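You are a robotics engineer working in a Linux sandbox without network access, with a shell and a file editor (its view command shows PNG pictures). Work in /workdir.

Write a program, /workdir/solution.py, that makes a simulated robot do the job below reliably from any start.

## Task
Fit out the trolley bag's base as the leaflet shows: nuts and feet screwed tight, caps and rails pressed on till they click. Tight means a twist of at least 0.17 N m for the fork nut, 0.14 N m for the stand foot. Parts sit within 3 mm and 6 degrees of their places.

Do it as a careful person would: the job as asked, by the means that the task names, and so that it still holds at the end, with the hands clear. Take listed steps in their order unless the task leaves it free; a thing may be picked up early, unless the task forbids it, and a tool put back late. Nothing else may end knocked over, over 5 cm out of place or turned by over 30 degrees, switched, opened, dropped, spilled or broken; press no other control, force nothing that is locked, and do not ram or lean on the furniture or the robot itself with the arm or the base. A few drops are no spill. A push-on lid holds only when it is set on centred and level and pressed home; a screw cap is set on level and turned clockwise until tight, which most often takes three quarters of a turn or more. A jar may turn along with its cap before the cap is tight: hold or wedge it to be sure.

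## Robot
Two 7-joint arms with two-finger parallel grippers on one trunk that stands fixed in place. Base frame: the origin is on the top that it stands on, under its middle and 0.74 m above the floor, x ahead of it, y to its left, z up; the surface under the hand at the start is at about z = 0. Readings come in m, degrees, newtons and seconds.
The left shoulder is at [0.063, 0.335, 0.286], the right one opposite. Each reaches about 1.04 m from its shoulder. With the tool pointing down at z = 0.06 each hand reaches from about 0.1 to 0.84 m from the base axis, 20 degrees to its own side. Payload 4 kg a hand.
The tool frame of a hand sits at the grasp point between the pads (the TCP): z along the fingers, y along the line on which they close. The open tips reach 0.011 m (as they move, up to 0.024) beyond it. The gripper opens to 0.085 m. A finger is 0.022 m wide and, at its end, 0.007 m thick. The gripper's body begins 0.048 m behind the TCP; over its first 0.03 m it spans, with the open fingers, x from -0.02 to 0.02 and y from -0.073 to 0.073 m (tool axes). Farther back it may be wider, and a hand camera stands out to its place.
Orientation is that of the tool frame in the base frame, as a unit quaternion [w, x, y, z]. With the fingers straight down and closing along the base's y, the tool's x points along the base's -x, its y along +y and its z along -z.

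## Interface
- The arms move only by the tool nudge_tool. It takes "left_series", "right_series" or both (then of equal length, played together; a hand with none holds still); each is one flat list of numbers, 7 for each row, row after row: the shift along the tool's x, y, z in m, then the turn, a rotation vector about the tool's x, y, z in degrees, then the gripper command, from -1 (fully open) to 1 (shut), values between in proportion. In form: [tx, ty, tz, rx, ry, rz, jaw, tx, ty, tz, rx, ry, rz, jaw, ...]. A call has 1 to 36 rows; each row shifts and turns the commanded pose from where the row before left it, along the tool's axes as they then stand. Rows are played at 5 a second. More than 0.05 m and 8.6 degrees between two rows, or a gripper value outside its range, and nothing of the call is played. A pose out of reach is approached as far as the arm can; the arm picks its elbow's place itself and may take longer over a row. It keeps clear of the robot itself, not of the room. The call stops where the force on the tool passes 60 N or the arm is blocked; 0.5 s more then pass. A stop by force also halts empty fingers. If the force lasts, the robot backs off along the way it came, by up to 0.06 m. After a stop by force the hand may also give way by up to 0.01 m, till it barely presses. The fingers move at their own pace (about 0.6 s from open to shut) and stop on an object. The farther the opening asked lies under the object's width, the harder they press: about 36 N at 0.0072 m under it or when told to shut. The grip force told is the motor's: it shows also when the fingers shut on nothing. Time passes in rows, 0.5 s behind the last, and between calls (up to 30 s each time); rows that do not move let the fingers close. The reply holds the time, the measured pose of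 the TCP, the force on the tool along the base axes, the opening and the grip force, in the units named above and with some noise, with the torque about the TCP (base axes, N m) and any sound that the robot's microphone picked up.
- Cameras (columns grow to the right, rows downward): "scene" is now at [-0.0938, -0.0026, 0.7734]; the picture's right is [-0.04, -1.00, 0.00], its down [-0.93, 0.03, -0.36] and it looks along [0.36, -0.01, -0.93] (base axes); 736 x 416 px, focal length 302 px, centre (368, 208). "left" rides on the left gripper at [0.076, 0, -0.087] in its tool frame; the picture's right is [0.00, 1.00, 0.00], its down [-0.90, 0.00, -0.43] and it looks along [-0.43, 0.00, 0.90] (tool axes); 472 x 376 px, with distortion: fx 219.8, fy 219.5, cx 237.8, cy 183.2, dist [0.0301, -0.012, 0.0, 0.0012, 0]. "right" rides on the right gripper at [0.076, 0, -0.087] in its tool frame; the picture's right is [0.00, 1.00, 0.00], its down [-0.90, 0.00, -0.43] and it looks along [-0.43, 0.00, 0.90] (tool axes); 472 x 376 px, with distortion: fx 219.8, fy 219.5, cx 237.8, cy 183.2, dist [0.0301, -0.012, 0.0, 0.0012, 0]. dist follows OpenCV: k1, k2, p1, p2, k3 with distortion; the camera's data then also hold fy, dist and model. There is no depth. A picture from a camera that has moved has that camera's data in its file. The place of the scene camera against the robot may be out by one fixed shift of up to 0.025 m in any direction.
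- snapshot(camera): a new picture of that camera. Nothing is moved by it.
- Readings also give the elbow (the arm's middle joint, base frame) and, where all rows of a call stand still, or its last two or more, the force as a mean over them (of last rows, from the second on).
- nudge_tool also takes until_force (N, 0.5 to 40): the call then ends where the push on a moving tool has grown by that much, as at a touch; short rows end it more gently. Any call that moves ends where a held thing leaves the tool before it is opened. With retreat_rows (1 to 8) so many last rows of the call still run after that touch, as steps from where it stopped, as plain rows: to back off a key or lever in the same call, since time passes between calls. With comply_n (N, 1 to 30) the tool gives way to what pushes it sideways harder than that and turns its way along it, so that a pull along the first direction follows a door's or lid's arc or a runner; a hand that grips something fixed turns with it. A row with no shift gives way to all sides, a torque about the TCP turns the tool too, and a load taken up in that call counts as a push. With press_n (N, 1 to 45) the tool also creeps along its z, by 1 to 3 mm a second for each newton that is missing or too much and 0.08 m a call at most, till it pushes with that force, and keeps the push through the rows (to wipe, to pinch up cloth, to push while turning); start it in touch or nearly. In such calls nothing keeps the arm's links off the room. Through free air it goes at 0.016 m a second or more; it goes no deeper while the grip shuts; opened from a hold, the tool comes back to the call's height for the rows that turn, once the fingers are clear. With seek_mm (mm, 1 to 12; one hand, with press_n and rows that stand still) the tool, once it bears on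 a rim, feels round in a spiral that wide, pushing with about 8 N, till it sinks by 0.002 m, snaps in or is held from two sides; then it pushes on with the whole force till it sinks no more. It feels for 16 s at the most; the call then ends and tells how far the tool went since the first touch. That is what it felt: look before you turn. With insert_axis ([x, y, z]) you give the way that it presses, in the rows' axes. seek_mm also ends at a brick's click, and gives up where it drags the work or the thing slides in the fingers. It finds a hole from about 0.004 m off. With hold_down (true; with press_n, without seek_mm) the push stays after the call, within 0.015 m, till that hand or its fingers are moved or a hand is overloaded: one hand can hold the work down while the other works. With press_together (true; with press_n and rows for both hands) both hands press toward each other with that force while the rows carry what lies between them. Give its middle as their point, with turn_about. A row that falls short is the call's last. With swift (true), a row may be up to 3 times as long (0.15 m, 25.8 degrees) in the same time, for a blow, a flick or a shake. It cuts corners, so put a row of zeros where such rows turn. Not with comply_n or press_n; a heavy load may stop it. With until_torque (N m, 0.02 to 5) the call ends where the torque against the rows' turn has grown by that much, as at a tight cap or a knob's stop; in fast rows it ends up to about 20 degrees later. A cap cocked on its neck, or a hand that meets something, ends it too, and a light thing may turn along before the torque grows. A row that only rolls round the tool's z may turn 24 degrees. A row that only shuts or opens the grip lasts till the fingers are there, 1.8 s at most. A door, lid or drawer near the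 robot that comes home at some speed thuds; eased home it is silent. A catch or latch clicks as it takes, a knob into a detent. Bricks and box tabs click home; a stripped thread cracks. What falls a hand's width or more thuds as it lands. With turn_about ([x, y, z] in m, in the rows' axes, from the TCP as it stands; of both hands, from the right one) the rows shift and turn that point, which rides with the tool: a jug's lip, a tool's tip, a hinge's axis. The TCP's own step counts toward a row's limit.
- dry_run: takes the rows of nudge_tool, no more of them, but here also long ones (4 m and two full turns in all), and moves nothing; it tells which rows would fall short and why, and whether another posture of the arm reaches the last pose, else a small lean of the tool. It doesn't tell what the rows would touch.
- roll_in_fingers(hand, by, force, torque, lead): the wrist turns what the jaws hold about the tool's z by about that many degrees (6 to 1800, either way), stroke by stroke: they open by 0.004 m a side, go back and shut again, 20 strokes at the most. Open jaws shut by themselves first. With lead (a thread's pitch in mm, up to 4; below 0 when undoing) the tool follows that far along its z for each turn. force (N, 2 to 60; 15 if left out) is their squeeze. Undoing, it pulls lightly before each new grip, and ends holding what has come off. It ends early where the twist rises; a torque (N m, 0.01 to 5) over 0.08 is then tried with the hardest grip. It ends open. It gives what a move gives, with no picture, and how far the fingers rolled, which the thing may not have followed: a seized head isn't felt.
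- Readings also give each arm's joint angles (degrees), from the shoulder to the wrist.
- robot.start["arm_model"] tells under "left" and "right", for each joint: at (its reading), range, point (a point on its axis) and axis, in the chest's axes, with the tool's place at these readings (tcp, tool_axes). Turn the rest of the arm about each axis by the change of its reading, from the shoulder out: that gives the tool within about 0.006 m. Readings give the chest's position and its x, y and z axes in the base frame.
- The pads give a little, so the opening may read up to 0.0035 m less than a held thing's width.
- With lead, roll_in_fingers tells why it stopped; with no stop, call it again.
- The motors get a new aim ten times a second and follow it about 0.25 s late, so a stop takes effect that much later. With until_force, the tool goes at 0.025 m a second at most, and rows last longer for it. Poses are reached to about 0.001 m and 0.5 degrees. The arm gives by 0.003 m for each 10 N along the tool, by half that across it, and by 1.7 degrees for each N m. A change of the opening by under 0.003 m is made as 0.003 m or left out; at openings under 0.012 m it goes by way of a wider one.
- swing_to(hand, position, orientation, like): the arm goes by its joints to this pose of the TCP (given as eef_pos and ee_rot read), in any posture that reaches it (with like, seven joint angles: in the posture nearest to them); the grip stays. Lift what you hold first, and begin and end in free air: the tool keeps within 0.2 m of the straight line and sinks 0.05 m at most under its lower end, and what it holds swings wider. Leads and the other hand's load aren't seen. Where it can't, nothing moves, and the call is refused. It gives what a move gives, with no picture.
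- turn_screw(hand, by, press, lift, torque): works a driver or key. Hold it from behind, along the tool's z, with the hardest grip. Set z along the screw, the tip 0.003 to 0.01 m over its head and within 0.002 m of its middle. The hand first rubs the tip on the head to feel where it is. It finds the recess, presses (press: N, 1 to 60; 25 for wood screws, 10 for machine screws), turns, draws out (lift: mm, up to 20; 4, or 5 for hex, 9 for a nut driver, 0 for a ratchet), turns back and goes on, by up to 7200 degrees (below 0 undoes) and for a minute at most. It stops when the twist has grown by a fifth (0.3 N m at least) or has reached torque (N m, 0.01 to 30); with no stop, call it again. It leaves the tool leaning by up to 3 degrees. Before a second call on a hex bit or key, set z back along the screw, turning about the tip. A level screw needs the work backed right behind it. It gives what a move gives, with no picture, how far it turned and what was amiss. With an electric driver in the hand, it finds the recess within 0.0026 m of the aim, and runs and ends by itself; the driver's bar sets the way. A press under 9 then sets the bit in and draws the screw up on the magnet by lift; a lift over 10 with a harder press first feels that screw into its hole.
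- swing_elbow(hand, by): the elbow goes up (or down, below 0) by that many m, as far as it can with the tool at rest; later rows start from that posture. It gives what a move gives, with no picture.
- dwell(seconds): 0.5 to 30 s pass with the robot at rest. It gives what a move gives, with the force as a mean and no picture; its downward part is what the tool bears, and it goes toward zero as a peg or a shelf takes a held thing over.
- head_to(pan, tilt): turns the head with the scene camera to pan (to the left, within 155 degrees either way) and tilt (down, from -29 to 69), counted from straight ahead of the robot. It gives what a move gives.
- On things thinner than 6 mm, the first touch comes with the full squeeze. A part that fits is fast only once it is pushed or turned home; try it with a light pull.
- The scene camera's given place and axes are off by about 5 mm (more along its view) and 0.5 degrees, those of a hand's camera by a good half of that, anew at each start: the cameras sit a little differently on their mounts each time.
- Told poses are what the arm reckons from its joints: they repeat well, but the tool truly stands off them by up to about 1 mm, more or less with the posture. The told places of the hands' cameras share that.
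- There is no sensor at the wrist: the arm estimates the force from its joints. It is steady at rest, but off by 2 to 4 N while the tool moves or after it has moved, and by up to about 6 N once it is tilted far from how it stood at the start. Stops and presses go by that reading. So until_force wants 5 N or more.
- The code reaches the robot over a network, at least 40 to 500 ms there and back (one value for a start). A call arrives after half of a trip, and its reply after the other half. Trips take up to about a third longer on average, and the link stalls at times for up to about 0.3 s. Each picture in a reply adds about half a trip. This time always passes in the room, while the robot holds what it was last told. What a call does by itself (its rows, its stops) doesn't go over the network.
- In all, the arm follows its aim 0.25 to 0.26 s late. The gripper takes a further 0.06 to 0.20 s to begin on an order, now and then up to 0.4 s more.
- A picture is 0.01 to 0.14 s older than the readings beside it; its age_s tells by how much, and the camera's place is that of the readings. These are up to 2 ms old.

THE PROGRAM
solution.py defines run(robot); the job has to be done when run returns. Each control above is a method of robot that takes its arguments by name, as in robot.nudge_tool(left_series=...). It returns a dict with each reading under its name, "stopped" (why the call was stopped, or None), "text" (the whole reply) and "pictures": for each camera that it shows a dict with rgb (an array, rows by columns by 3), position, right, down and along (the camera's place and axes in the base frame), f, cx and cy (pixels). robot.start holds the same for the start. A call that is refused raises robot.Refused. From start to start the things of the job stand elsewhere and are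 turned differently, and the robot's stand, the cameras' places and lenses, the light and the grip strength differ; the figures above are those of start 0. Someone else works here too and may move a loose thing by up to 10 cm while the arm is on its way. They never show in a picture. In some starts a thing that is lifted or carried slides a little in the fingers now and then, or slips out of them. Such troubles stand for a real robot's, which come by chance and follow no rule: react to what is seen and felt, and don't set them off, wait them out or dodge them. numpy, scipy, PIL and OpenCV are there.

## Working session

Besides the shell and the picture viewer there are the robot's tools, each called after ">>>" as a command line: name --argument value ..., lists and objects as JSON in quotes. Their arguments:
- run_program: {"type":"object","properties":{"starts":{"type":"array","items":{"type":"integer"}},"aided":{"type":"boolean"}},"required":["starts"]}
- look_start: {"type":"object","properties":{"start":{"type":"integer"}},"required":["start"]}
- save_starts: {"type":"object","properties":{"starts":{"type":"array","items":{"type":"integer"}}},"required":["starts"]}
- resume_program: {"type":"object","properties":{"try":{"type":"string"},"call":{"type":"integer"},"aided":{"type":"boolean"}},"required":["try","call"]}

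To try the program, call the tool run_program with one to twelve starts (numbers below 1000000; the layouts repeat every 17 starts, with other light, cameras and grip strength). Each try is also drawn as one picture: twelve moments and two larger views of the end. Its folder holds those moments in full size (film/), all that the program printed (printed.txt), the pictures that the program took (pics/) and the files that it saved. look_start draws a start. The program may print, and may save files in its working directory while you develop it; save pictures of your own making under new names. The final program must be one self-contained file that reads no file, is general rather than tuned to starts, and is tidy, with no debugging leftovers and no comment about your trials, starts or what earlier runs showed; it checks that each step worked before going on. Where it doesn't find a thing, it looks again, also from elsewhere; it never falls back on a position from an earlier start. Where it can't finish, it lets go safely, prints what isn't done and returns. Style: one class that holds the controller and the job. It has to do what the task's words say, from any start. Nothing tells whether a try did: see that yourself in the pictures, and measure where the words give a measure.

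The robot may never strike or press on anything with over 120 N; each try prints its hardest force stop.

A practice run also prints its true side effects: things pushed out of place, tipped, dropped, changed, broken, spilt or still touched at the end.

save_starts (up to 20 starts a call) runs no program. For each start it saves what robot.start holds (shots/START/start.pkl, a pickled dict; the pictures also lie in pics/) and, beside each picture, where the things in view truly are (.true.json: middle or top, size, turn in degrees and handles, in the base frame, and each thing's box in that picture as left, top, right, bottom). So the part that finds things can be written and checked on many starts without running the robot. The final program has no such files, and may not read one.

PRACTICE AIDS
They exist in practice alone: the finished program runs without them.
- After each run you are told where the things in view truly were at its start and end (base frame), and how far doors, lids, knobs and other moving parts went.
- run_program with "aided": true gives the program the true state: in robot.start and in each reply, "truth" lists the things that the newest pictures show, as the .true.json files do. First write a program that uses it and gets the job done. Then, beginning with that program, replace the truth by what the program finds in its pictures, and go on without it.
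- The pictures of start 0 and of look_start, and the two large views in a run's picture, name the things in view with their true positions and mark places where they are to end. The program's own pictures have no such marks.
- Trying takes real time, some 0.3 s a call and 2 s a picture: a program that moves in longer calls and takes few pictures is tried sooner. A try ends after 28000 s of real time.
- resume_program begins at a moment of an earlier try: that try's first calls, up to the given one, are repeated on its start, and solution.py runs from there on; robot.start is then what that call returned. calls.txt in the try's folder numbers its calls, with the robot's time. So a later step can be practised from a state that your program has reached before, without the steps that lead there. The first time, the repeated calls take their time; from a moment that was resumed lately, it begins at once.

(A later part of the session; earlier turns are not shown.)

```bash
cd /workdir; cat src/g_job.py
```

```text
# ---------------------------------------------------------------- the controller and the job

OPEN = 0.085
TRAVEL_HEIGHT = 0.125
APPROACH = 0.055
MAX_LEAN = 58
ROOMY = 0.024
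TOUCH = 6
TIGHT = {NUT: 0.25, FOOT: 0.2}
CAMERA = pose_of((0.0763, 0, -0.0866), np.array([[0, 1, 0], [-0.9028, 0, -0.4301], [-0.4301, 0, 0.9028]]).T)
MAST = [(np.array(a), np.array(b), radius) for a, b, radius in (
    ((0, 0, 0), (0, 0, 0.05), 0.055), ((0.045, 0, 0.125), (-0.08, 0, 0.1), 0.047), ((0, 0, 0.13), (-0.17, 0, 0.7), 0.04))]
SPIRAL = np.array([(math.sin(2.4 * k), math.cos(2.4 * k)) for k in range(12)]) * np.arange(12)[:, None] ** 0.5 * MM
LOOKALIKES = {NUT: (180,), FOOT: (180,), RAIL: (90, 180, 270)}
STRIDES = {PIN: (1.1, 0.6), AXLE_CAP: (0.3, 0.3)}
CELLS = np.mgrid[-0.33:0.24:0.02, -0.61:0.62:0.02, 0:1].T[0]


class Stuck(Exception):
    """A step that didn't work."""


class Fitter:
    def __init__(self, robot):
        self.robot = robot
        self.state = dict(robot.start)
        self.arms = {hand: make_arm(robot.start["arm_model"][hand], robot.start["chest position"]) for hand in HANDS}
        self.jaws = dict.fromkeys(HANDS, OPEN)
        self.aims = {hand: self.tool(hand) for hand in HANDS}
        self.parked = set()
        self.resting = {hand: self.links(hand, self.ranked_postures(hand, self.park_pose(hand))[0][1]) for hand in HANDS}
        self.mounts = {camera: np.eye(4) for camera in (*HANDS, "scene")}
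        self.offsets = {hand: (self.tool(hand) @ CAMERA)[:3, 3] - robot.start["pictures"][hand]["position"] for hand in HANDS}
        self.pan = None
        self.slots = make_slots()
        self.parts = []
        self.unseen = np.ones(CELLS.shape[:2])
        self.held = None
        self.clicks = 0
        self.failures = []

    # ------------------------------------------------------------ talking to the robot

    def call(self, control, **arguments):
        try:
            reply = getattr(self.robot, control)(**arguments)
        except self.robot.Refused as refusal:
            raise Stuck(str(refusal)) from None
        self.state.update(reply)
        self.clicks += bool(re.search(r"heard:.*(snap|click)", reply["text"]))
        if self.held and self.width(self.held.hand) < self.held.width - 0.008:
            self.lose()
        return reply

    def lose(self):
        held, self.held = self.held, None
        self.aims[held.hand] = self.tool(held.hand)
        self.suspect(self.tool(held.hand)[:3, 3])
        raise Stuck(f"the {held.kind.name} slipped out of the fingers")

    def tool(self, hand):
        return pose_of(self.state[hand + "_eef_pos"], Rotation.from_quat(np.roll(self.state[hand + "_ee_rot"], -1)).as_matrix())

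    def joints(self, hand):
        return np.array(self.state[hand + "_joint angles"])

    def width(self, hand):
        return self.state[hand + "_gripper_width"]

    def note_aim(self, hand, pose):
        """Notes where the arm is told to be. It lands a little off each time, so one reading only nudges that."""
        tool = self.tool(hand)
        distance, angle = apart(pose, tool)
        self.aims[hand] = twisted(pose, 0.15 * twist_between(pose, tool)) if distance < 3 * MM and angle < 2 else tool

    def play(self, hand, rows, **options):
        """Plays rows of a shift, a turn and an opening."""
        self.parked.discard(hand)
        for first in range(0, len(rows), 36):
            batch = np.array(rows[first:first + 36], float)
            self.jaws[hand] = batch[-1, 6]
            batch[:, 6] = np.clip(1 - 2 * batch[:, 6] / OPEN, -1, 1)
            reply = self.call("nudge_tool", **{hand + "_series": batch.ravel().tolist()}, **options)
            if reply["stopped"]:
                break
        return reply

    def slide(self, hand, goal, step=0.025, opening=None, **options):
        """Moves in a straight line; returns why it stopped short, if it did."""
        start = self.aims[hand]
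        change = inverse(start) @ goal
        spin = rotation_vector(change)
        count = max(1, math.ceil(max(np.linalg.norm(change[:3, 3]) / step, np.degrees(np.linalg.norm(spin)) / 8)))
        opening = self.jaws[hand] if opening is None else opening
        stopped = self.play(hand, [[*rotation(-spin * k / count) @ change[:3, 3] / count, *np.degrees(spin) / count, opening]
                                   for k in range(count)], **options)["stopped"]
        way = twist_between(start, goal)
        got = twist_between(start, self.tool(hand))[:3] @ way[:3] / (way[:3] @ way[:3] + 1e-12)
        self.note_aim(hand, twisted(start, way * got) if stopped else goal)
        return stopped

    def feel(self, hand, goal, step=0.005):
        """Moves in a straight line till something is touched; returns how far short of the goal it ends."""
        way = unit(goal[:3, 3] - self.aims[hand][:3, 3])
        self.slide(hand, goal, step, until_force=TOUCH)
        return (goal[:3, 3] - self.tool(hand)[:3, 3]) @ way

    def press(self, hand, force):
        self.play(hand, [[0] * 7] * 5, press_n=force)
        self.aims[hand] = self.aims[hand] @ shift(z=(inverse(self.aims[hand]) @ self.tool(hand))[2, 3])

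    def grip(self, hand, opening):
        return self.play(hand, [[0] * 6 + [opening]])

    # ------------------------------------------------------------ what is in the way

    def things(self, but=None):
        """The shapes and poses of the loose and the mounted parts."""
        return ([(part.kind.shape, part.pose) for part in self.parts if part is not but]
                + [(slot.kind.shape, self.pan @ slot.pose) for slot in self.slots if slot.filled and slot is not but])

    def obstacles(self, but=None):
        bench = () if self.pan is None else (TABLE, PAN, STUDS, BOARD, HOLDERS)
        return [(shape, self.pan) for shape in bench] + self.things(but)

    def links(self, hand, joints):
        """The arm as capsules from its foot to its finger tips."""
        tool, (shoulder, elbow, wrist) = forward(self.arms[hand], joints)
        return [(shoulder * (1, 1, 0), shoulder, 0.055), (shoulder, elbow, 0.062), (elbow, wrist, 0.05),
                (wrist, carry(tool, -0.15 * Z), 0.045), (carry(tool, (0.015, 0, -0.13)), carry(tool, -0.04 * Z), 0.085)]

    def has_room(self, points, obstacles, gap):
        """Whether the points keep that far from all the obstacles."""
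        points = points[points[:, 2] < TRAVEL_HEIGHT + gap]
        if not len(points):
            return True
        low, high = points.min(0), points.max(0)
        for shape, pose in obstacles:
            middle = carry(pose, shape.middle)
            if np.linalg.norm(middle - middle.clip(low, high)) < shape.radius + gap and gap_to(shape, pose, points, gap) < gap:
                return False
        return True

    def hand_has_room(self, tool, opening, obstacles, gap, back=0.0):
        """Whether the hand keeps that gap at the pose, and on its way there from farther back."""
        model, way = hand_model(round(opening / MM)), np.arange(0, back + MM, APPROACH / 3)[:, None, None] * Z
        return all(self.has_room(carry(tool, (points - way).reshape(-1, 3)), obstacles, gap + spare)
                   for points, spare in ((model.fingers, 0), (model.body, 0.003)))

    def arm_gap(self, hand, joints, other_links, body):
        """How much nearer the arm and these points of its hand might come to the robot itself or the furniture."""
        def furniture(points, least):
            return 1 if self.pan is None else gap_to(BACKDROP, self.pan, points, least + ROOMY) - least

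        own = self.links(hand, joints)
        gaps = [along_segment(a, b, body).min() - radius for a, b, radius in MAST + other_links + own[:2]]
        gaps.append(furniture(body, 0.004))
        for index, (start, end, thickness) in enumerate(own[1:4]):
            spine, others = np.linspace(start, end, 8), MAST + other_links + own[:1] * (index == 2)
            gaps += [spine[:, 2].min() - thickness - (0.05 if index == 2 else 0.11), furniture(spine, 0.06)]
            gaps += [along_segment(a, b, spine).min() - radius - thickness for a, b, radius in others]
        return min(gaps)

    def ranked_postures(self, hand, tool, start=None):
        """(cost, joints) of the postures that reach the pose, easiest first; the way from `start` counts too."""
        arm, swivels = self.arms[hand], np.arange(-60.0, 61, 15)
        joints = postures(arm, tool, swivels)[0]
        spare = np.minimum(joints - arm.limits[:, 0], arm.limits[:, 1] - joints)
        rolls = np.abs(joints[:, [2, 4]])
        cost = (np.resize(np.abs(swivels), len(joints)) / 15 + (rolls / 60 + np.maximum(0, rolls - 110) / 4).sum(1)
                + (np.maximum(0, (20, 20, 20, 8, 20, 15, 20) - spare) / 4).sum(1) + 5 * (joints[:, 5] < 10))
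        if start is not None:
            cost += np.abs(joints - start).max(1, initial=0) / 40
        return [(cost[k], joints[k]) for k in np.argsort(cost) if spare[k].min() > 1.5]

    def posture(self, hand, tool, opening, start=None, within=360):
        """The easiest posture for the pose that keeps clear, or None."""
        model = hand_model(round(opening / MM))
        body = carry(tool, np.vstack([model.body, model.fingers[::8]]))
        for cost, joints in self.ranked_postures(hand, tool, start)[:3]:
            if start is None or np.abs(joints - start).max() < within:
                gap = self.arm_gap(hand, joints, self.resting[other_hand(hand)], body)
                if gap > 0:
                    return Bag(cost=cost, joints=joints, cramped=12 * max(0, 1 - gap / ROOMY) ** 2)
        return None

    def outline(self, hand):
        """Points on the hand and what it holds, in the tool frame."""
        model = hand_model(round(self.width(hand) / MM))
        load = [carry(self.held.in_hand, self.held.kind.skin)] if self.held and self.held.hand == hand else []
        return np.vstack([model.body, model.fingers[::4], *load])

    # ------------------------------------------------------------ getting about

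    def raised(self, hand, tool, height=TRAVEL_HEIGHT):
        return moved(tool, Z * max(0, height - carry(tool, self.outline(hand))[:, 2].min()))

    def swing_is_clear(self, hand, start, end):
        """Whether the arm can turn its joints from start to end, where it may be as cramped as it is at either."""
        points, other = self.outline(hand), other_hand(hand)
        other_links, obstacles = self.links(other, self.joints(other)), self.obstacles()

        def cloud(joints):
            return carry(forward(self.arms[hand], joints)[0], points)

        least = min(0.008, *(self.arm_gap(hand, joints, other_links, cloud(joints)) - 0.004 for joints in (start, end)))
        for joints in np.linspace(start, end, 2 + int(np.abs(end - start).max() / 5))[1:]:
            body = cloud(joints)
            if (body[:, 2].min() < 0.09 or not self.has_room(body, obstacles, 0.015)
                    or self.arm_gap(hand, joints, other_links, body) < least):
                return False
        return True

    def swings(self, hand, start, goal, like=None):
        """Yields the postures at the pose to which the way is clear, of those like the given one."""
        for _, joints in self.ranked_postures(hand, goal, start if like is None else like)[:5]:
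            if (like is None or np.abs(joints - like).max() < 100) and self.swing_is_clear(hand, start, joints):
                yield joints

    def swing(self, hand, goal, like=None):
        """Swings to the pose if there is a clear way; returns whether it got there."""
        for joints in self.swings(hand, self.joints(hand), goal, like):
            self.parked.discard(hand)
            held = self.held
            try:
                self.call("swing_to", hand=hand, position=goal[:3, 3].tolist(), like=joints.tolist(),
                          orientation=np.roll(Rotation.from_matrix(goal[:3, :3]).as_quat(), 1).tolist())
            except Stuck:
                if held is not self.held:
                    raise
                continue
            self.note_aim(hand, goal)
            return self.is_at(hand, goal)
        return False

    def is_at(self, hand, pose, within=0.004):
        return apart(self.tool(hand), pose)[0] < within

    def lift(self, hand, height=TRAVEL_HEIGHT):
        """Raises the hand, drawing it in if the arm is at full stretch, or back along the fingers if it is cramped."""
        for _ in range(2):
            above = self.raised(hand, self.aims[hand], height)
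            inward = unit((self.arms[hand].shoulder - above[:3, 3]) * (1, 1, 0))
            lifted = next((pose for pose in (moved(above, inward * way) for way in (0, 0.02, 0.05))
                           if self.ranked_postures(hand, pose)), None)
            if lifted is None or self.is_at(hand, above):
                return
            self.slide(hand, lifted)
            if not self.is_at(hand, lifted, 0.015):
                self.slide(hand, self.aims[hand] @ shift(z=-APPROACH))

    def travel(self, hand, goal, like=None, make_way=True):
        """Lifts the hand clear, takes it over and lets it down to the pose."""
        if make_way:
            self.park(other_hand(hand))
        for height in TRAVEL_HEIGHT + np.array([0, 0.05, 0.12]):
            self.lift(hand, height)
            if self.swing(hand, self.raised(hand, goal, height), like):
                break
        else:
            self.detour(hand, goal, like)
        if not self.is_at(hand, goal):
            self.slide(hand, goal)

    def detour(self, hand, goal, like):
        """Swings to above the pose by way of a stop in the open."""
        ends = [self.raised(hand, goal, TRAVEL_HEIGHT + more) for more in (0, 0.05)]
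        stops = [shift(x, SIDES[hand] * y, 0.3) @ pointing_down(yaw)
                 for x, y in ((0.42, 0.3), (0.35, 0.05), (0.4, -0.2)) for yaw in (180, 90, -90)]
        for stop in stops:
            onward = [(joints, end) for joints in itertools.islice(self.swings(hand, self.joints(hand), stop), 2)
                      for end in ends if next(self.swings(hand, joints, end, like), None) is not None]
            if onward and self.swing(hand, stop, onward[0][0]) and self.swing(hand, onward[0][1], like):
                return
        raise Stuck(f"the {hand} hand finds no clear way")

    def park_pose(self, hand):
        return shift(0.27, SIDES[hand] * 0.58, 0.33) @ pointing_down(SIDES[hand] * -60)

    def park(self, hand):
        if hand not in self.parked:
            self.travel(hand, self.park_pose(hand), make_way=False)
            self.parked.add(hand)
            self.resting[hand] = self.links(hand, self.joints(hand))
```

```bash
cd /workdir; cat src/h_see.py
```

```text
    # ------------------------------------------------------------ taking pictures

    def shoot(self, camera):
        picture = self.call("snapshot", camera=camera)["pictures"][camera]
        view = make_view({**picture, "position": picture["position"] + self.offsets.get(camera, 0 * Z)}, self.mounts[camera])
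        view.tool = self.tool(camera) if camera in HANDS else None
        view.hands = [(hand_model(round(self.width(hand) / MM)).shape, self.tool(hand)) for hand in HANDS]
        if self.held:
            view.hands.append((self.held.kind.shape, self.tool(self.held.hand) @ self.held.in_hand))
        view.links = MAST + [link for hand in HANDS for link in self.links(hand, self.joints(hand))[:5 - (hand == camera)]]
        return view

    def look(self, camera):
        view = self.shoot(camera)
        read_colours(view, self.pan)
        return view

    def in_sight(self, hand, joints, target):
        """Whether the robot itself leaves the hand's camera a free line to the target."""
        line = np.linspace((forward(self.arms[hand], joints)[0] @ CAMERA)[:3, 3], target, 20)
        return all(along_segment(a, b, line).min() > radius - 0.005
                   for a, b, radius in MAST + self.resting[other_hand(hand)] + self.links(hand, joints)[:3])

    def look_at(self, hands, target, distance, options):
        """Looks at the target from the easiest of the options, (cost, yaw, pitch); returns the view, or None."""
        best, sight_line = None, CAMERA[:3, :3] @ unit((0, -0.33, 1))
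        for (cost, yaw, pitch), hand in itertools.product(sorted(options), hands):
            cost += 3 * (other_hand(hand) not in self.parked)
            tool = pose_of(target) @ pointing_down(yaw, pitch) @ pose_of(-distance * sight_line - CAMERA[:3, 3])
            if (best and cost > best[0]) or not self.hand_has_room(tool, OPEN, self.obstacles(), 0.03):
                continue
            reach = self.posture(hand, tool, OPEN, self.joints(hand))
            cost += reach.cost + reach.cramped if reach else np.inf
            if (cost < (best[0] if best else np.inf) and self.in_sight(hand, reach.joints, target)
                    and self.posture(hand, self.raised(hand, tool), OPEN, reach.joints, 60)):
                best = cost, hand, tool, reach.joints
        if not best:
            return None
        _, hand, tool, joints = best
        if self.jaws[hand] < OPEN:
            self.lift(hand)
            self.grip(hand, OPEN)
        try:
            self.travel(hand, tool, joints)
        except Stuck:
            return None
        return self.look(hand)

    def overlook(self, hand, pose, like):
        """Looks at where the hand is to go, from higher up and, if there is room, from the side."""
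        vantages = [self.raised(hand, pose @ shift(y=sideways)) for sideways in (0.05, -0.05)]
        vantages.sort(key=lambda vantage: apart(vantage, self.tool(hand))[0])
        roomy = [vantage for vantage in vantages if (reach := self.posture(hand, vantage, OPEN, like, 70)) and reach.cramped < 2]
        self.travel(hand, roomy[0] if roomy else self.raised(hand, pose), like)
        return self.look(hand)

    def descend(self, hand, pose):
        """Moves over the pose and down to it."""
        above = self.raised(hand, pose)
        if apart(above, pose)[0] > 0.02:
            self.slide(hand, above)
        self.slide(hand, pose, 0.018)
        if not self.is_at(hand, pose, 0.01):
            raise Stuck(f"the {hand} hand doesn't get down to its work")

    # ------------------------------------------------------------ finding the pan

    def find_pan(self):
        """Finds the pan roughly with the scene camera, turning the head if need be."""
        pan, tilt = self.state["head pan, tilt"]
        for turned in (0, 20, -20):
            if turned:
                self.call("head_to", pan=pan + turned, tilt=tilt)
            pose = spot_pan(self.shoot("scene"))
            if pose is not None:
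                self.pan = pose
                return
        raise Stuck("the pan is not in sight")

    def calibrate(self, hand):
        """Finds the pan and how the hand's camera sits, from views all round; returns the pan's pose and the views."""
        side, facing = SIDES[hand], heading(self.pan[:3, 3] - self.arms[hand].shoulder)
        close = [self.look_at([hand], self.pan[:3, 3], 0.24, [
            (abs(more) / 15 + abs(steeper) / 10, facing + side * yaw + more, pitch + steeper)
            for more in range(-45, 46, 15) for steeper in (0, -10, 10)]) for yaw, pitch in ((-60, 0), (-150, 15), (-240, -10))]
        wide = [self.look_at([hand], carry(self.pan, (x, side * y, -0.027)), 0.33, [
            (abs(pitch - 10) / 15, yaw, pitch) for yaw in range(0, 360, 30) for pitch in (-20, -5, 10, 25)])
            for x, y in ((0.1, 0.32), (-0.15, 0.2))]
        close, views = [view for view in close if view], [view for view in close + wide if view]
        if len(close) < 2:
            raise Stuck(f"the {hand} hand gets no view of the pan")
        belief, camera = (self.pan, stiffness((30, 30, 0.2, 0.05, 0.05, 5))), stiffness((2.5, 2.5, 5, 0.3, 0.3, 0.3))
        for view in views:
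            view.matter = redness(view)
        fit = refine(PAN, self.pan, close, (30, 20, 12, 6), belief, camera=camera)
        for view in views:
            view.pose = view.told @ fit.mount
        fit = refine(PAN, fit.pose, views, (8, 4, 3, 2), belief, camera=camera)
        for view in views:
            view.matter = 1 - view.matter
        fit = refine(FITTED_PAN, fit.pose, views, (3, 2, 2), belief, camera=camera)
        if fit.share < 0.4:
            raise Stuck(f"the {hand} hand's camera doesn't make out the pan")
        self.mounts[hand] = fit.mount
        return fit.pose, views

    def survey(self):
        """Finds the pan and the parts that lie in plain view."""
        for hand in HANDS:
            self.park(hand)
        self.find_pan()
        scene, pans, views = self.look("scene"), [], []
        for hand in HANDS:
            pan, seen = self.calibrate(hand)
            self.pan, pans, views = levelled(pan), pans + [pan], views + seen
        self.pan = levelled(np.mean(pans, axis=0))
        fixed, camera = (self.pan, stiffness([0.01] * 6)), stiffness((15, 15, 15, 0.5, 0.5, 0.5))
        scene.matter = redness(scene)
        refine(PAN, self.pan, [scene], (16, 8, 4, 2), fixed, camera=camera)
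        scene.matter = None
        self.mounts["scene"] = refine(make_shape(PAN.pieces + BOARD.pieces, spacing=5), self.pan, [scene], (4, 2, 2), fixed,
                                      camera=camera).mount
        for view in (*views, scene):
            read_colours(view, self.pan)
        self.study([*views, scene])

    def sight_pan(self, slot, views):
        """The pan's pose as these views of a slot show it."""
        near = tuple(other for other in self.slots
                     if other.done and other is not slot and apart(other.pose, slot.pose)[0] < 0.1)
        others = [(part.kind.shape, part.pose) for part in self.parts] + [
            (other.kind.shape, self.pan @ other.pose) for other in self.slots if other.filled and other not in near]
        red = [Bag(**{**vars(view), "matter": redness(view)}) for view in views]
        fit = max((refine(assembly(near), self.pan, red, reaches, (self.pan, stiffness((3, 3, 0.6, 0.1, 0.1, 1))), others)
                   for reaches in ((3, 2, 2), (12, 6, 3, 2))), key=lambda fit: fit.share - apart(fit.pose, self.pan)[0] / 0.1)
        self.log("  pan share", fit.share, fit.length)  #D
        if fit.share < 0.35:
            self.find_pan()
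            raise Stuck("the pan isn't where it was")
        self.pan = levelled(fit.pose)
        if slot.kind in (WHEEL, PIN, AXLE_CAP):
            belief = fit.pose, stiffness((0.5, 0.5, 0.3, 0.05, 0.05, 0.2))
            plain = [Bag(**{**vars(view), "matter": None}) for view in views]
            fit = refine(assembly(tuple(slot.hosts), False), fit.pose, plain, (3, 2), belief, others)
        return fit.pose

    def standoff(self, slot, pan, views):
        """How far the views show the slot's part to stand out of its seat; None if it isn't there."""
        seat, way = pan @ slot.pose, pan[:3, :3] @ slot.way
        others = [(other.kind.shape, pan @ other.pose) for other in self.slots if other.filled and other is not slot]
        hold, plain = stiffness((0.6, 0.6, 0.6, 1, 1, 1)), [Bag(**{**vars(view), "matter": None}) for view in views]
        fits = [refine(slot.kind.shape, start, plain, (2, 2), (start, hold), others)
                for start in (moved(seat, -way * out) for out in np.arange(0, 15, 2) * MM)]
        self.log("  standoff", np.array([fit.share for fit in fits]), fits[0].length)  #D
        best = max(fits, key=lambda fit: fit.share + 0.15 * (fit is fits[0]))
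        return (seat[:3, 3] - best.pose[:3, 3]) @ way if best.share > 0.3 else None

    def fit_held(self, view, guess, slides=(0, 3, -3, 6), tips=(0, 4, -4, 9, -9), grounded=False):
        """How the part lies between the fingers, sought from the guess after slides (mm) and tips (degrees).

        One picture doesn't tell its depth: a part on the ground is sought sideways, and a carried one downwards.
        """
        kind, best = self.held.kind, None
        riding = [Bag(**{**vars(view), "pose": inverse(view.tool) @ view.pose, "blind": None, "matter": None})]
        fingers = [(hand_model(round(self.width(self.held.hand) / MM)).shape, np.eye(4))]
        axes = aligning(Z, unit(-view.tool[2, :3] * (1, 0, 1) + 1e-6 * Z)) @ turn(Y, 90 * grounded)
        hold, pivot = stiffness((0.08, 0.1, 0.5, 0.1, 0.4, 0.1), axes), carry(guess, kind.shape.middle) * Z
        for slid, tipped in itertools.product(slides, tips):
            start = pose_of(pivot + axes[:3, 2] * slid * MM) @ turn(Y, tipped) @ pose_of(-pivot) @ guess
            fit = refine(kind.shape, start, riding, (3, 2, 2), (start, hold), fingers, swell=0.5)
            distance, angle = apart(fit.pose, guess)
            fit.merit = fit.share - min(0.2, 0.018 * (distance / MM + angle))
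            best = max(best or fit, fit, key=lambda fit: fit.merit)
            if best.merit > 0.75:
                break
        return best

    def turned_over(self, angle):
        middle = self.held.kind.shape.middle
        return self.held.in_hand @ pose_of(middle) @ turn(X, angle) @ pose_of(-middle)

    def sight_held(self, view, grounded=False):
        """Finds anew how the part lies between the fingers; if that is unclear, it may have slid far, or be another way up."""
        held = self.held
        fits = [self.fit_held(view, held.in_hand, grounded=grounded)]
        if fits[0].share < 0.45 and not grounded:
            fits.append(self.fit_held(view, held.in_hand, range(0, 25, 4), range(-35, 36, 7)))
        if fits[0].share < 0.72 and not grounded:
            fits += [self.fit_held(view, self.turned_over(angle)) for angle in LOOKALIKES.get(held.kind, ())]
        self.log("  held share", np.array([(fit.share, fit.merit) for fit in fits]).ravel(), fits[0].length)  #D
        best = max(fits, key=lambda fit: fit.merit)
        if best.share > (0.4 if best is fits[0] else 0.55):
            held.in_hand = best.pose

    # ------------------------------------------------------------ finding the parts

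    def lacking(self, kind):
        return (kind.count - sum(part.kind is kind for part in self.parts)
                - sum(slot.kind is kind and slot.filled for slot in self.slots))

    def showing(self, views, points, but=None):
        """The finest views that show most of the points, weighed for what lies there, and what may hide it."""
        middle, things = points.mean(0), self.things(but)
        others = [(PAN, self.pan)] + [(shape, pose) for shape, pose in things
                                      if np.linalg.norm(carry(pose, shape.middle) - middle) < 0.15]
        views = sorted((view for view in views if visible(view, points, others).mean() > 0.55),
                       key=lambda view: pixel_size(view, middle))[:3]
        views = [view for view in views if pixel_size(view, middle) < 2.2 * pixel_size(views[0], middle)]
        for view in views:
            weigh(view, things)
        return views, others

    def recognise(self, views, place, reach, kinds=KINDS):
        """Adds the part that lies near the place, if there is one, and returns it."""
        views, others = self.showing(views, place + 0.01 * np.array([0 * X, X, -X, Y, -Y]))
        kinds = [kind for kind in kinds if any(slot.kind is kind and not slot.filled for slot in self.slots)]
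        fits = identify(views, place, self.pan, others, kinds, reach) if views and kinds else []
        part = max(fits, key=lambda fit: fit.score * (1 if self.lacking(fit.kind) > 0 else 0.85), default=None)
        if part and plausible(part) and any(stands_out(part, view) for view in views):
            part.grain, part.visited = pixel_size(views[0], place), False
            self.parts.append(part)
            return part
        return None

    def recheck(self, part, views, closely):
        """Sees whether the part still lies as known, and learns more of it from finer views."""
        middle = middle_of(part)
        shown, others = self.showing(views, carry(part.pose, part.kind.skin[::3]), part)
        if not shown:
            return
        grain = pixel_size(shown[0], middle)
        if part.cradle is None:
            fit = examine(part.kind, part.pose, shown, self.pan, others, part.rest, slack=0.005)
        else:
            fit = examine_cradle(part.kind, part.cradle, shown, self.pan, others)
        if not closely or grain > 0.7 * part.grain:
            if plausible(fit) and fit.share > min(0.55, part.share - 0.15) and grain < 1.2 * part.grain:
                vars(part).update(vars(fit))
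                return
            if grain >= 1.2 * part.grain and fit.cover > 0:
                return
        self.parts.remove(part)
        found = self.recognise(views, middle, 0.016)
        if found and part.grain < np.inf and found.share < min(0.55, part.share - 0.1) and found.score < 1.15 * fit.score:
            self.parts[-1] = part

    def study(self, views, closely=False):
        """Brings what is known of the loose parts up to date."""
        for part in list(self.parts):
            self.recheck(part, views, closely)
        for kind, pose in CRADLES:
            place = carry(self.pan @ pose, kind.shape.middle)
            if self.lacking(kind) > 0 and all(np.linalg.norm(middle_of(part) - place) > 0.02 for part in self.parts):
                self.recognise(views, place, 0.004, [kind])
        tried = []
        for view in views:
            while True:
                weigh(view, self.things())
                places = [place for place in blobs(view, self.pan) if all(np.linalg.norm(place - old) > 0.015 for old in tried)]
                if not places:
                    break
                tried.append(places[0])
                self.recognise(views, places[0], 0.036)
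        cells = self.cells()
        for view in views:
            seen = visible(view, cells, [(PAN, self.pan)] + self.things())
            missed = ramp(np.linalg.norm(cells - view.pose[:3, 3], axis=1) / view.focal[0], 0.8 * MM, 4.5 * MM).clip(0.05)
            self.unseen *= np.where(seen, missed, 1).reshape(self.unseen.shape)

    def cells(self):
        cells = carry(self.pan, CELLS.reshape(-1, 3))
        return np.c_[cells[:, :2], ground_under(self.pan, cells) + 0.01]

    def suspect(self, place):
        """Notes that a part may now lie anywhere, most likely near the place."""
        distance = np.linalg.norm((self.cells() - place)[:, :2], axis=1).reshape(self.unseen.shape)
        self.unseen += 0.2 + 3 / (1 + (distance / 0.1) ** 2)

    def forget(self, kind):
        """Forgets the parts of the kind, and all doubtful ones, so that they are sought anew."""
        for part in [part for part in self.parts if part.kind is kind or part.share < 0.6]:
            self.parts.remove(part)
            self.suspect(part.pose[:3, 3])

    def search(self, kind, least):
        """Looks about, at least so often, till all the parts of the kind are known: at doubtful parts and unseen places."""
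        for turn_number in range(14):
            if self.lacking(kind) <= 0 and turn_number >= least:
                return
            if turn_number % 5 == 0:
                self.study([self.look("scene")])
                continue
            cells = self.cells()
            likely = np.clip(1 - np.linalg.norm(np.maximum(np.abs(CELLS - (-0.03, 0, 0)) - (0.24, 0.46, 0), 0), axis=2) / 0.2, 0.1, 1)
            chances = cv2.GaussianBlur(self.unseen * likely, (0, 0), 2).ravel()
            leads = [(chances.max(), cells[chances.argmax()], None)]
            leads += [(2 if self.lacking(part.kind) < 0 else 0.1 * (part.grain > MM), middle_of(part), part)
                      for part in self.parts if not part.visited]
            _, place, part = max(leads, key=lambda lead: lead[0])
            if part:
                part.visited = True
            else:
                self.unseen *= np.where(np.linalg.norm(cells - place, axis=1) < 0.06, 0.4, 1).reshape(self.unseen.shape)
            view = self.look_at(HANDS, place, 0.2 if part else 0.26, [
                (abs(pitch) / 12, yaw, pitch) for yaw in range(0, 360, 30) for pitch in (-35, -15, 0, 20)])
            if view:
                self.study([view], closely=True)
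```

```bash
cd /workdir; cat src/i_plan.py
```

```text
    # ------------------------------------------------------------ planning grasps

    def jaw_room(self, tool, width, obstacles, own):
        """How wide the fingers may stand on their way to the pose, as (cost, opening), or None."""
        if not self.hand_has_room(tool, width, obstacles, 0.5 * MM):
            return None
        for cost, margin, gap in ((0, 16, 5), (0.7, 12, 3.5), (1.5, 8, 2.2), (3, 6, 1.2), (5, 4, 0.6)):
            opening = min(OPEN, width + margin * MM)
            if all(self.hand_has_room(moved(tool, Z * lift * MM), opening, obstacles + own, (lift + 0.4) * MM, APPROACH)
                   for lift in (gap, 0)):
                return cost, opening
        return None

    def access(self, hand, options, width, obstacles, own=(), start=None, further=lambda tool: [], load=None):
        """The easiest of the options, (cost, tool pose), at which the hand can come in and grip that width.

        The arm must also get to the `further` poses from there, and a load must have room around it.
        """
        options = [(cost + 2 * sum(alike(tool, failed) for failed in self.failures), tool) for cost, tool in options]
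        ranked = [(cost + reach[0], cost, tool) for cost, tool in options for reach in self.ranked_postures(hand, tool, start)[:1]]
        best = None
        for least, cost, tool in sorted(ranked, key=lambda entry: entry[0]):
            if best and least >= best.cost:
                break
            if load is not None and not self.has_room(carry(moved(tool, Z * 0.012), load), obstacles, 0.011):
                continue
            jaws = self.jaw_room(tool, width, obstacles, list(own))
            reach = jaws and self.posture(hand, tool, jaws[1], start)
            if not reach:
                continue
            back = tool @ shift(z=-APPROACH)
            onward = [moved(tool, Z * TRAVEL_HEIGHT), back, moved(back, Z * max(0, TRAVEL_HEIGHT + 0.03 - back[2, 3])), *further(tool)]
            reaches = list(itertools.takewhile(bool, (self.posture(hand, pose, jaws[1], reach.joints, 95) for pose in onward)))
            if len(reaches) == len(onward):
                cost += jaws[0] + reach.cost + max(other.cramped for other in (reach, *reaches))
                cost += 4 * (not self.in_sight(hand, reach.joints, tool[:3, 3]))
                if not best or cost < best.cost:
                    best = Bag(cost=cost, hand=hand, tool=tool, opening=jaws[1], joints=reach.joints)
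        return best

    def pick_poses(self, part, grasp, near):
        """(cost, tool pose) for taking the part with this grasp; given an earlier pick, only those near it."""
        tools = part.pose @ part.kind.twins @ grasp.pose
        return [(grasp.cost + lean / 12, tool) for lean, tool in zip(lean_of(tools), tools)
                if lean <= MAX_LEAN and (near is None or alike(tool, near.tool))]

    def picking(self, part, hand, grasp, options):
        """The easiest of the options for taking the part."""
        return self.access(hand, options, grasp.width, self.obstacles(part), [(part.kind.shape, part.pose)], self.joints(hand))

    def placing(self, slot, hand, grasp, start=None, lean_limit=1):
        """The easiest way to bring a part so grasped into the slot."""
        def further(tool):
            rolls = (-65, -30, 30, 65) if slot.kind in TIGHT else ()
            return [self.before(slot, tool)] + [tool @ turn(Z, roll) for roll in rolls]

        tools = self.pan @ slot.pose @ slot.kind.twins @ grasp.pose
        inward = (slot.kind is AXLE_CAP) * (tools[:, :3, 0] @ self.way(slot) < 0)
        options = [(lean / 5 + 6 * hidden, tool) for lean, hidden, tool in zip(lean_of(tools), inward, tools)
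                   if lean <= lean_limit + 30 * (slot.kind is WHEEL)]
        return options and self.access(hand, options, grasp.width, self.obstacles(slot), start=start, further=further)

    def way(self, slot):
        return self.pan[:3, :3] @ slot.way

    def before(self, slot, tool):
        return moved(tool, -slot.free * self.way(slot))

    def stands(self, kind, grasp, rest):
        """(cost, tool pose) for setting the part down on that rest at the origin, upright or tipped within reason."""
        along = grasp.pose[:3, 2]
        rest = max(kind.twins[:, :3, :3] @ rest, key=lambda down: down @ along)
        full = angle_between(rest, along)
        for lean in sorted({min(full, limit) for limit in (37, 45, 52, MAX_LEAN)}):
            tipped = full - lean
            if tipped and tipped > righting_angle(kind, rest):
                continue
            pose = aligning(turn(np.cross(rest, along), tipped)[:3, :3] @ rest if tipped else rest, -Z)
            pose[:3, 3] = -carry(pose, kind.shape.middle)
            part_low = carry(pose, kind.shape.corners)[:, 2].min()
            hand_low = min(carry(pose @ grasp.pose, hand_model(round(grasp.width / MM) + wider).fingers)[:, 2].min() for wider in (0, 4))
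            drop = max(0, part_low - hand_low + 0.7 * MM)
            if drop < (1.5 if tipped > 20 else 4) * MM:
                yield lean / 12 + tipped / 6 + drop / MM, moved(pose @ grasp.pose, Z * (drop - part_low))

    def staging(self, kind, hand, grasp, rest, but=None, start=None):
        """The easiest way to set a part so grasped down on that rest, where both hands can get at it."""
        options = []
        for (cost, stand), place in itertools.product(self.stands(kind, grasp, rest), carry(self.pan, SPARE_PLACES)):
            one_sided = sum(not 0.23 < np.linalg.norm((place - arm.shoulder)[:2]) < 0.68 for arm in self.arms.values())
            place = pose_of((*place[:2], ground_under(self.pan, [place])[0]), self.pan[:3, :3])
            options += [(cost + 6 * one_sided, place @ turn(Z, yaw) @ stand) for yaw in range(0, 360, 30)]
        return options and self.access(hand, options, grasp.width, self.obstacles(but), start=start,
                                       load=carry(inverse(grasp.pose), kind.skin))

    def plan_direct(self, slot, part, hand, near):
        plans = []
        for grasp in part.kind.grasps:
            if (all(grasp.cost + 3 < plan.cost for plan in plans) and (options := self.pick_poses(part, grasp, near))
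                    and (place := self.placing(slot, hand, grasp)) and (pick := self.picking(part, hand, grasp, options))):
                plans.append(Bag(cost=pick.cost + place.cost, part=part, grasp=grasp, pick=pick, rest=None))
        return plans

    def plan_staged(self, part, hand, rest, near):
        ranked = []
        for grasp in part.kind.grasps:
            options = self.pick_poses(part, grasp, near)
            if options and (costs := [cost for cost, _ in self.stands(part.kind, grasp, rest)]):
                ranked.append((min(costs) + min(cost for cost, _ in options), grasp, options))
        plans = []
        for least, grasp, options in sorted(ranked, key=lambda entry: entry[0]):
            if (sum(plan.cost < least + 8 for plan in plans) < 2 and len(plans) < 6
                    and (pick := self.picking(part, hand, grasp, options))
                    and (stage := self.staging(part.kind, hand, grasp, rest, part))):
                plans.append(Bag(cost=pick.cost + stage.cost, part=part, grasp=grasp, pick=pick, rest=rest))
        return plans

    def plan(self, slot, earlier=None):
        """How to take a part for the slot: straight there if possible, else to set it down more handily first.

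        An earlier plan is only touched up: the hand keeps near where it was to go.
        """
        def cheapest(plans):
            return min(plans, default=None, key=lambda plan: (
                plan.cost + 2 * (other_hand(plan.pick.hand) not in self.parked) + 8 * (plan.part.share < 0.5)))

        def staged(rest):
            return cheapest(plan for part, hand in pairs for plan in self.plan_staged(part, hand, rest, near))

        kind, near = slot.kind, earlier and earlier.pick
        pairs = list(itertools.product([part for part in self.parts if part.kind is kind], [near.hand] if near else HANDS))
        best = cheapest(plan for part, hand in pairs for plan in self.plan_direct(slot, part, hand, near))
        if earlier:
            return best or (None if earlier.rest is None else staged(earlier.rest))
        if best and best.pick.cost > 9 and (easier := staged(kind.rests[0])) and easier.pick.cost + 5 < best.pick.cost:
            return easier
        return best or next(filter(None, map(staged, kind.rests)), None)
```

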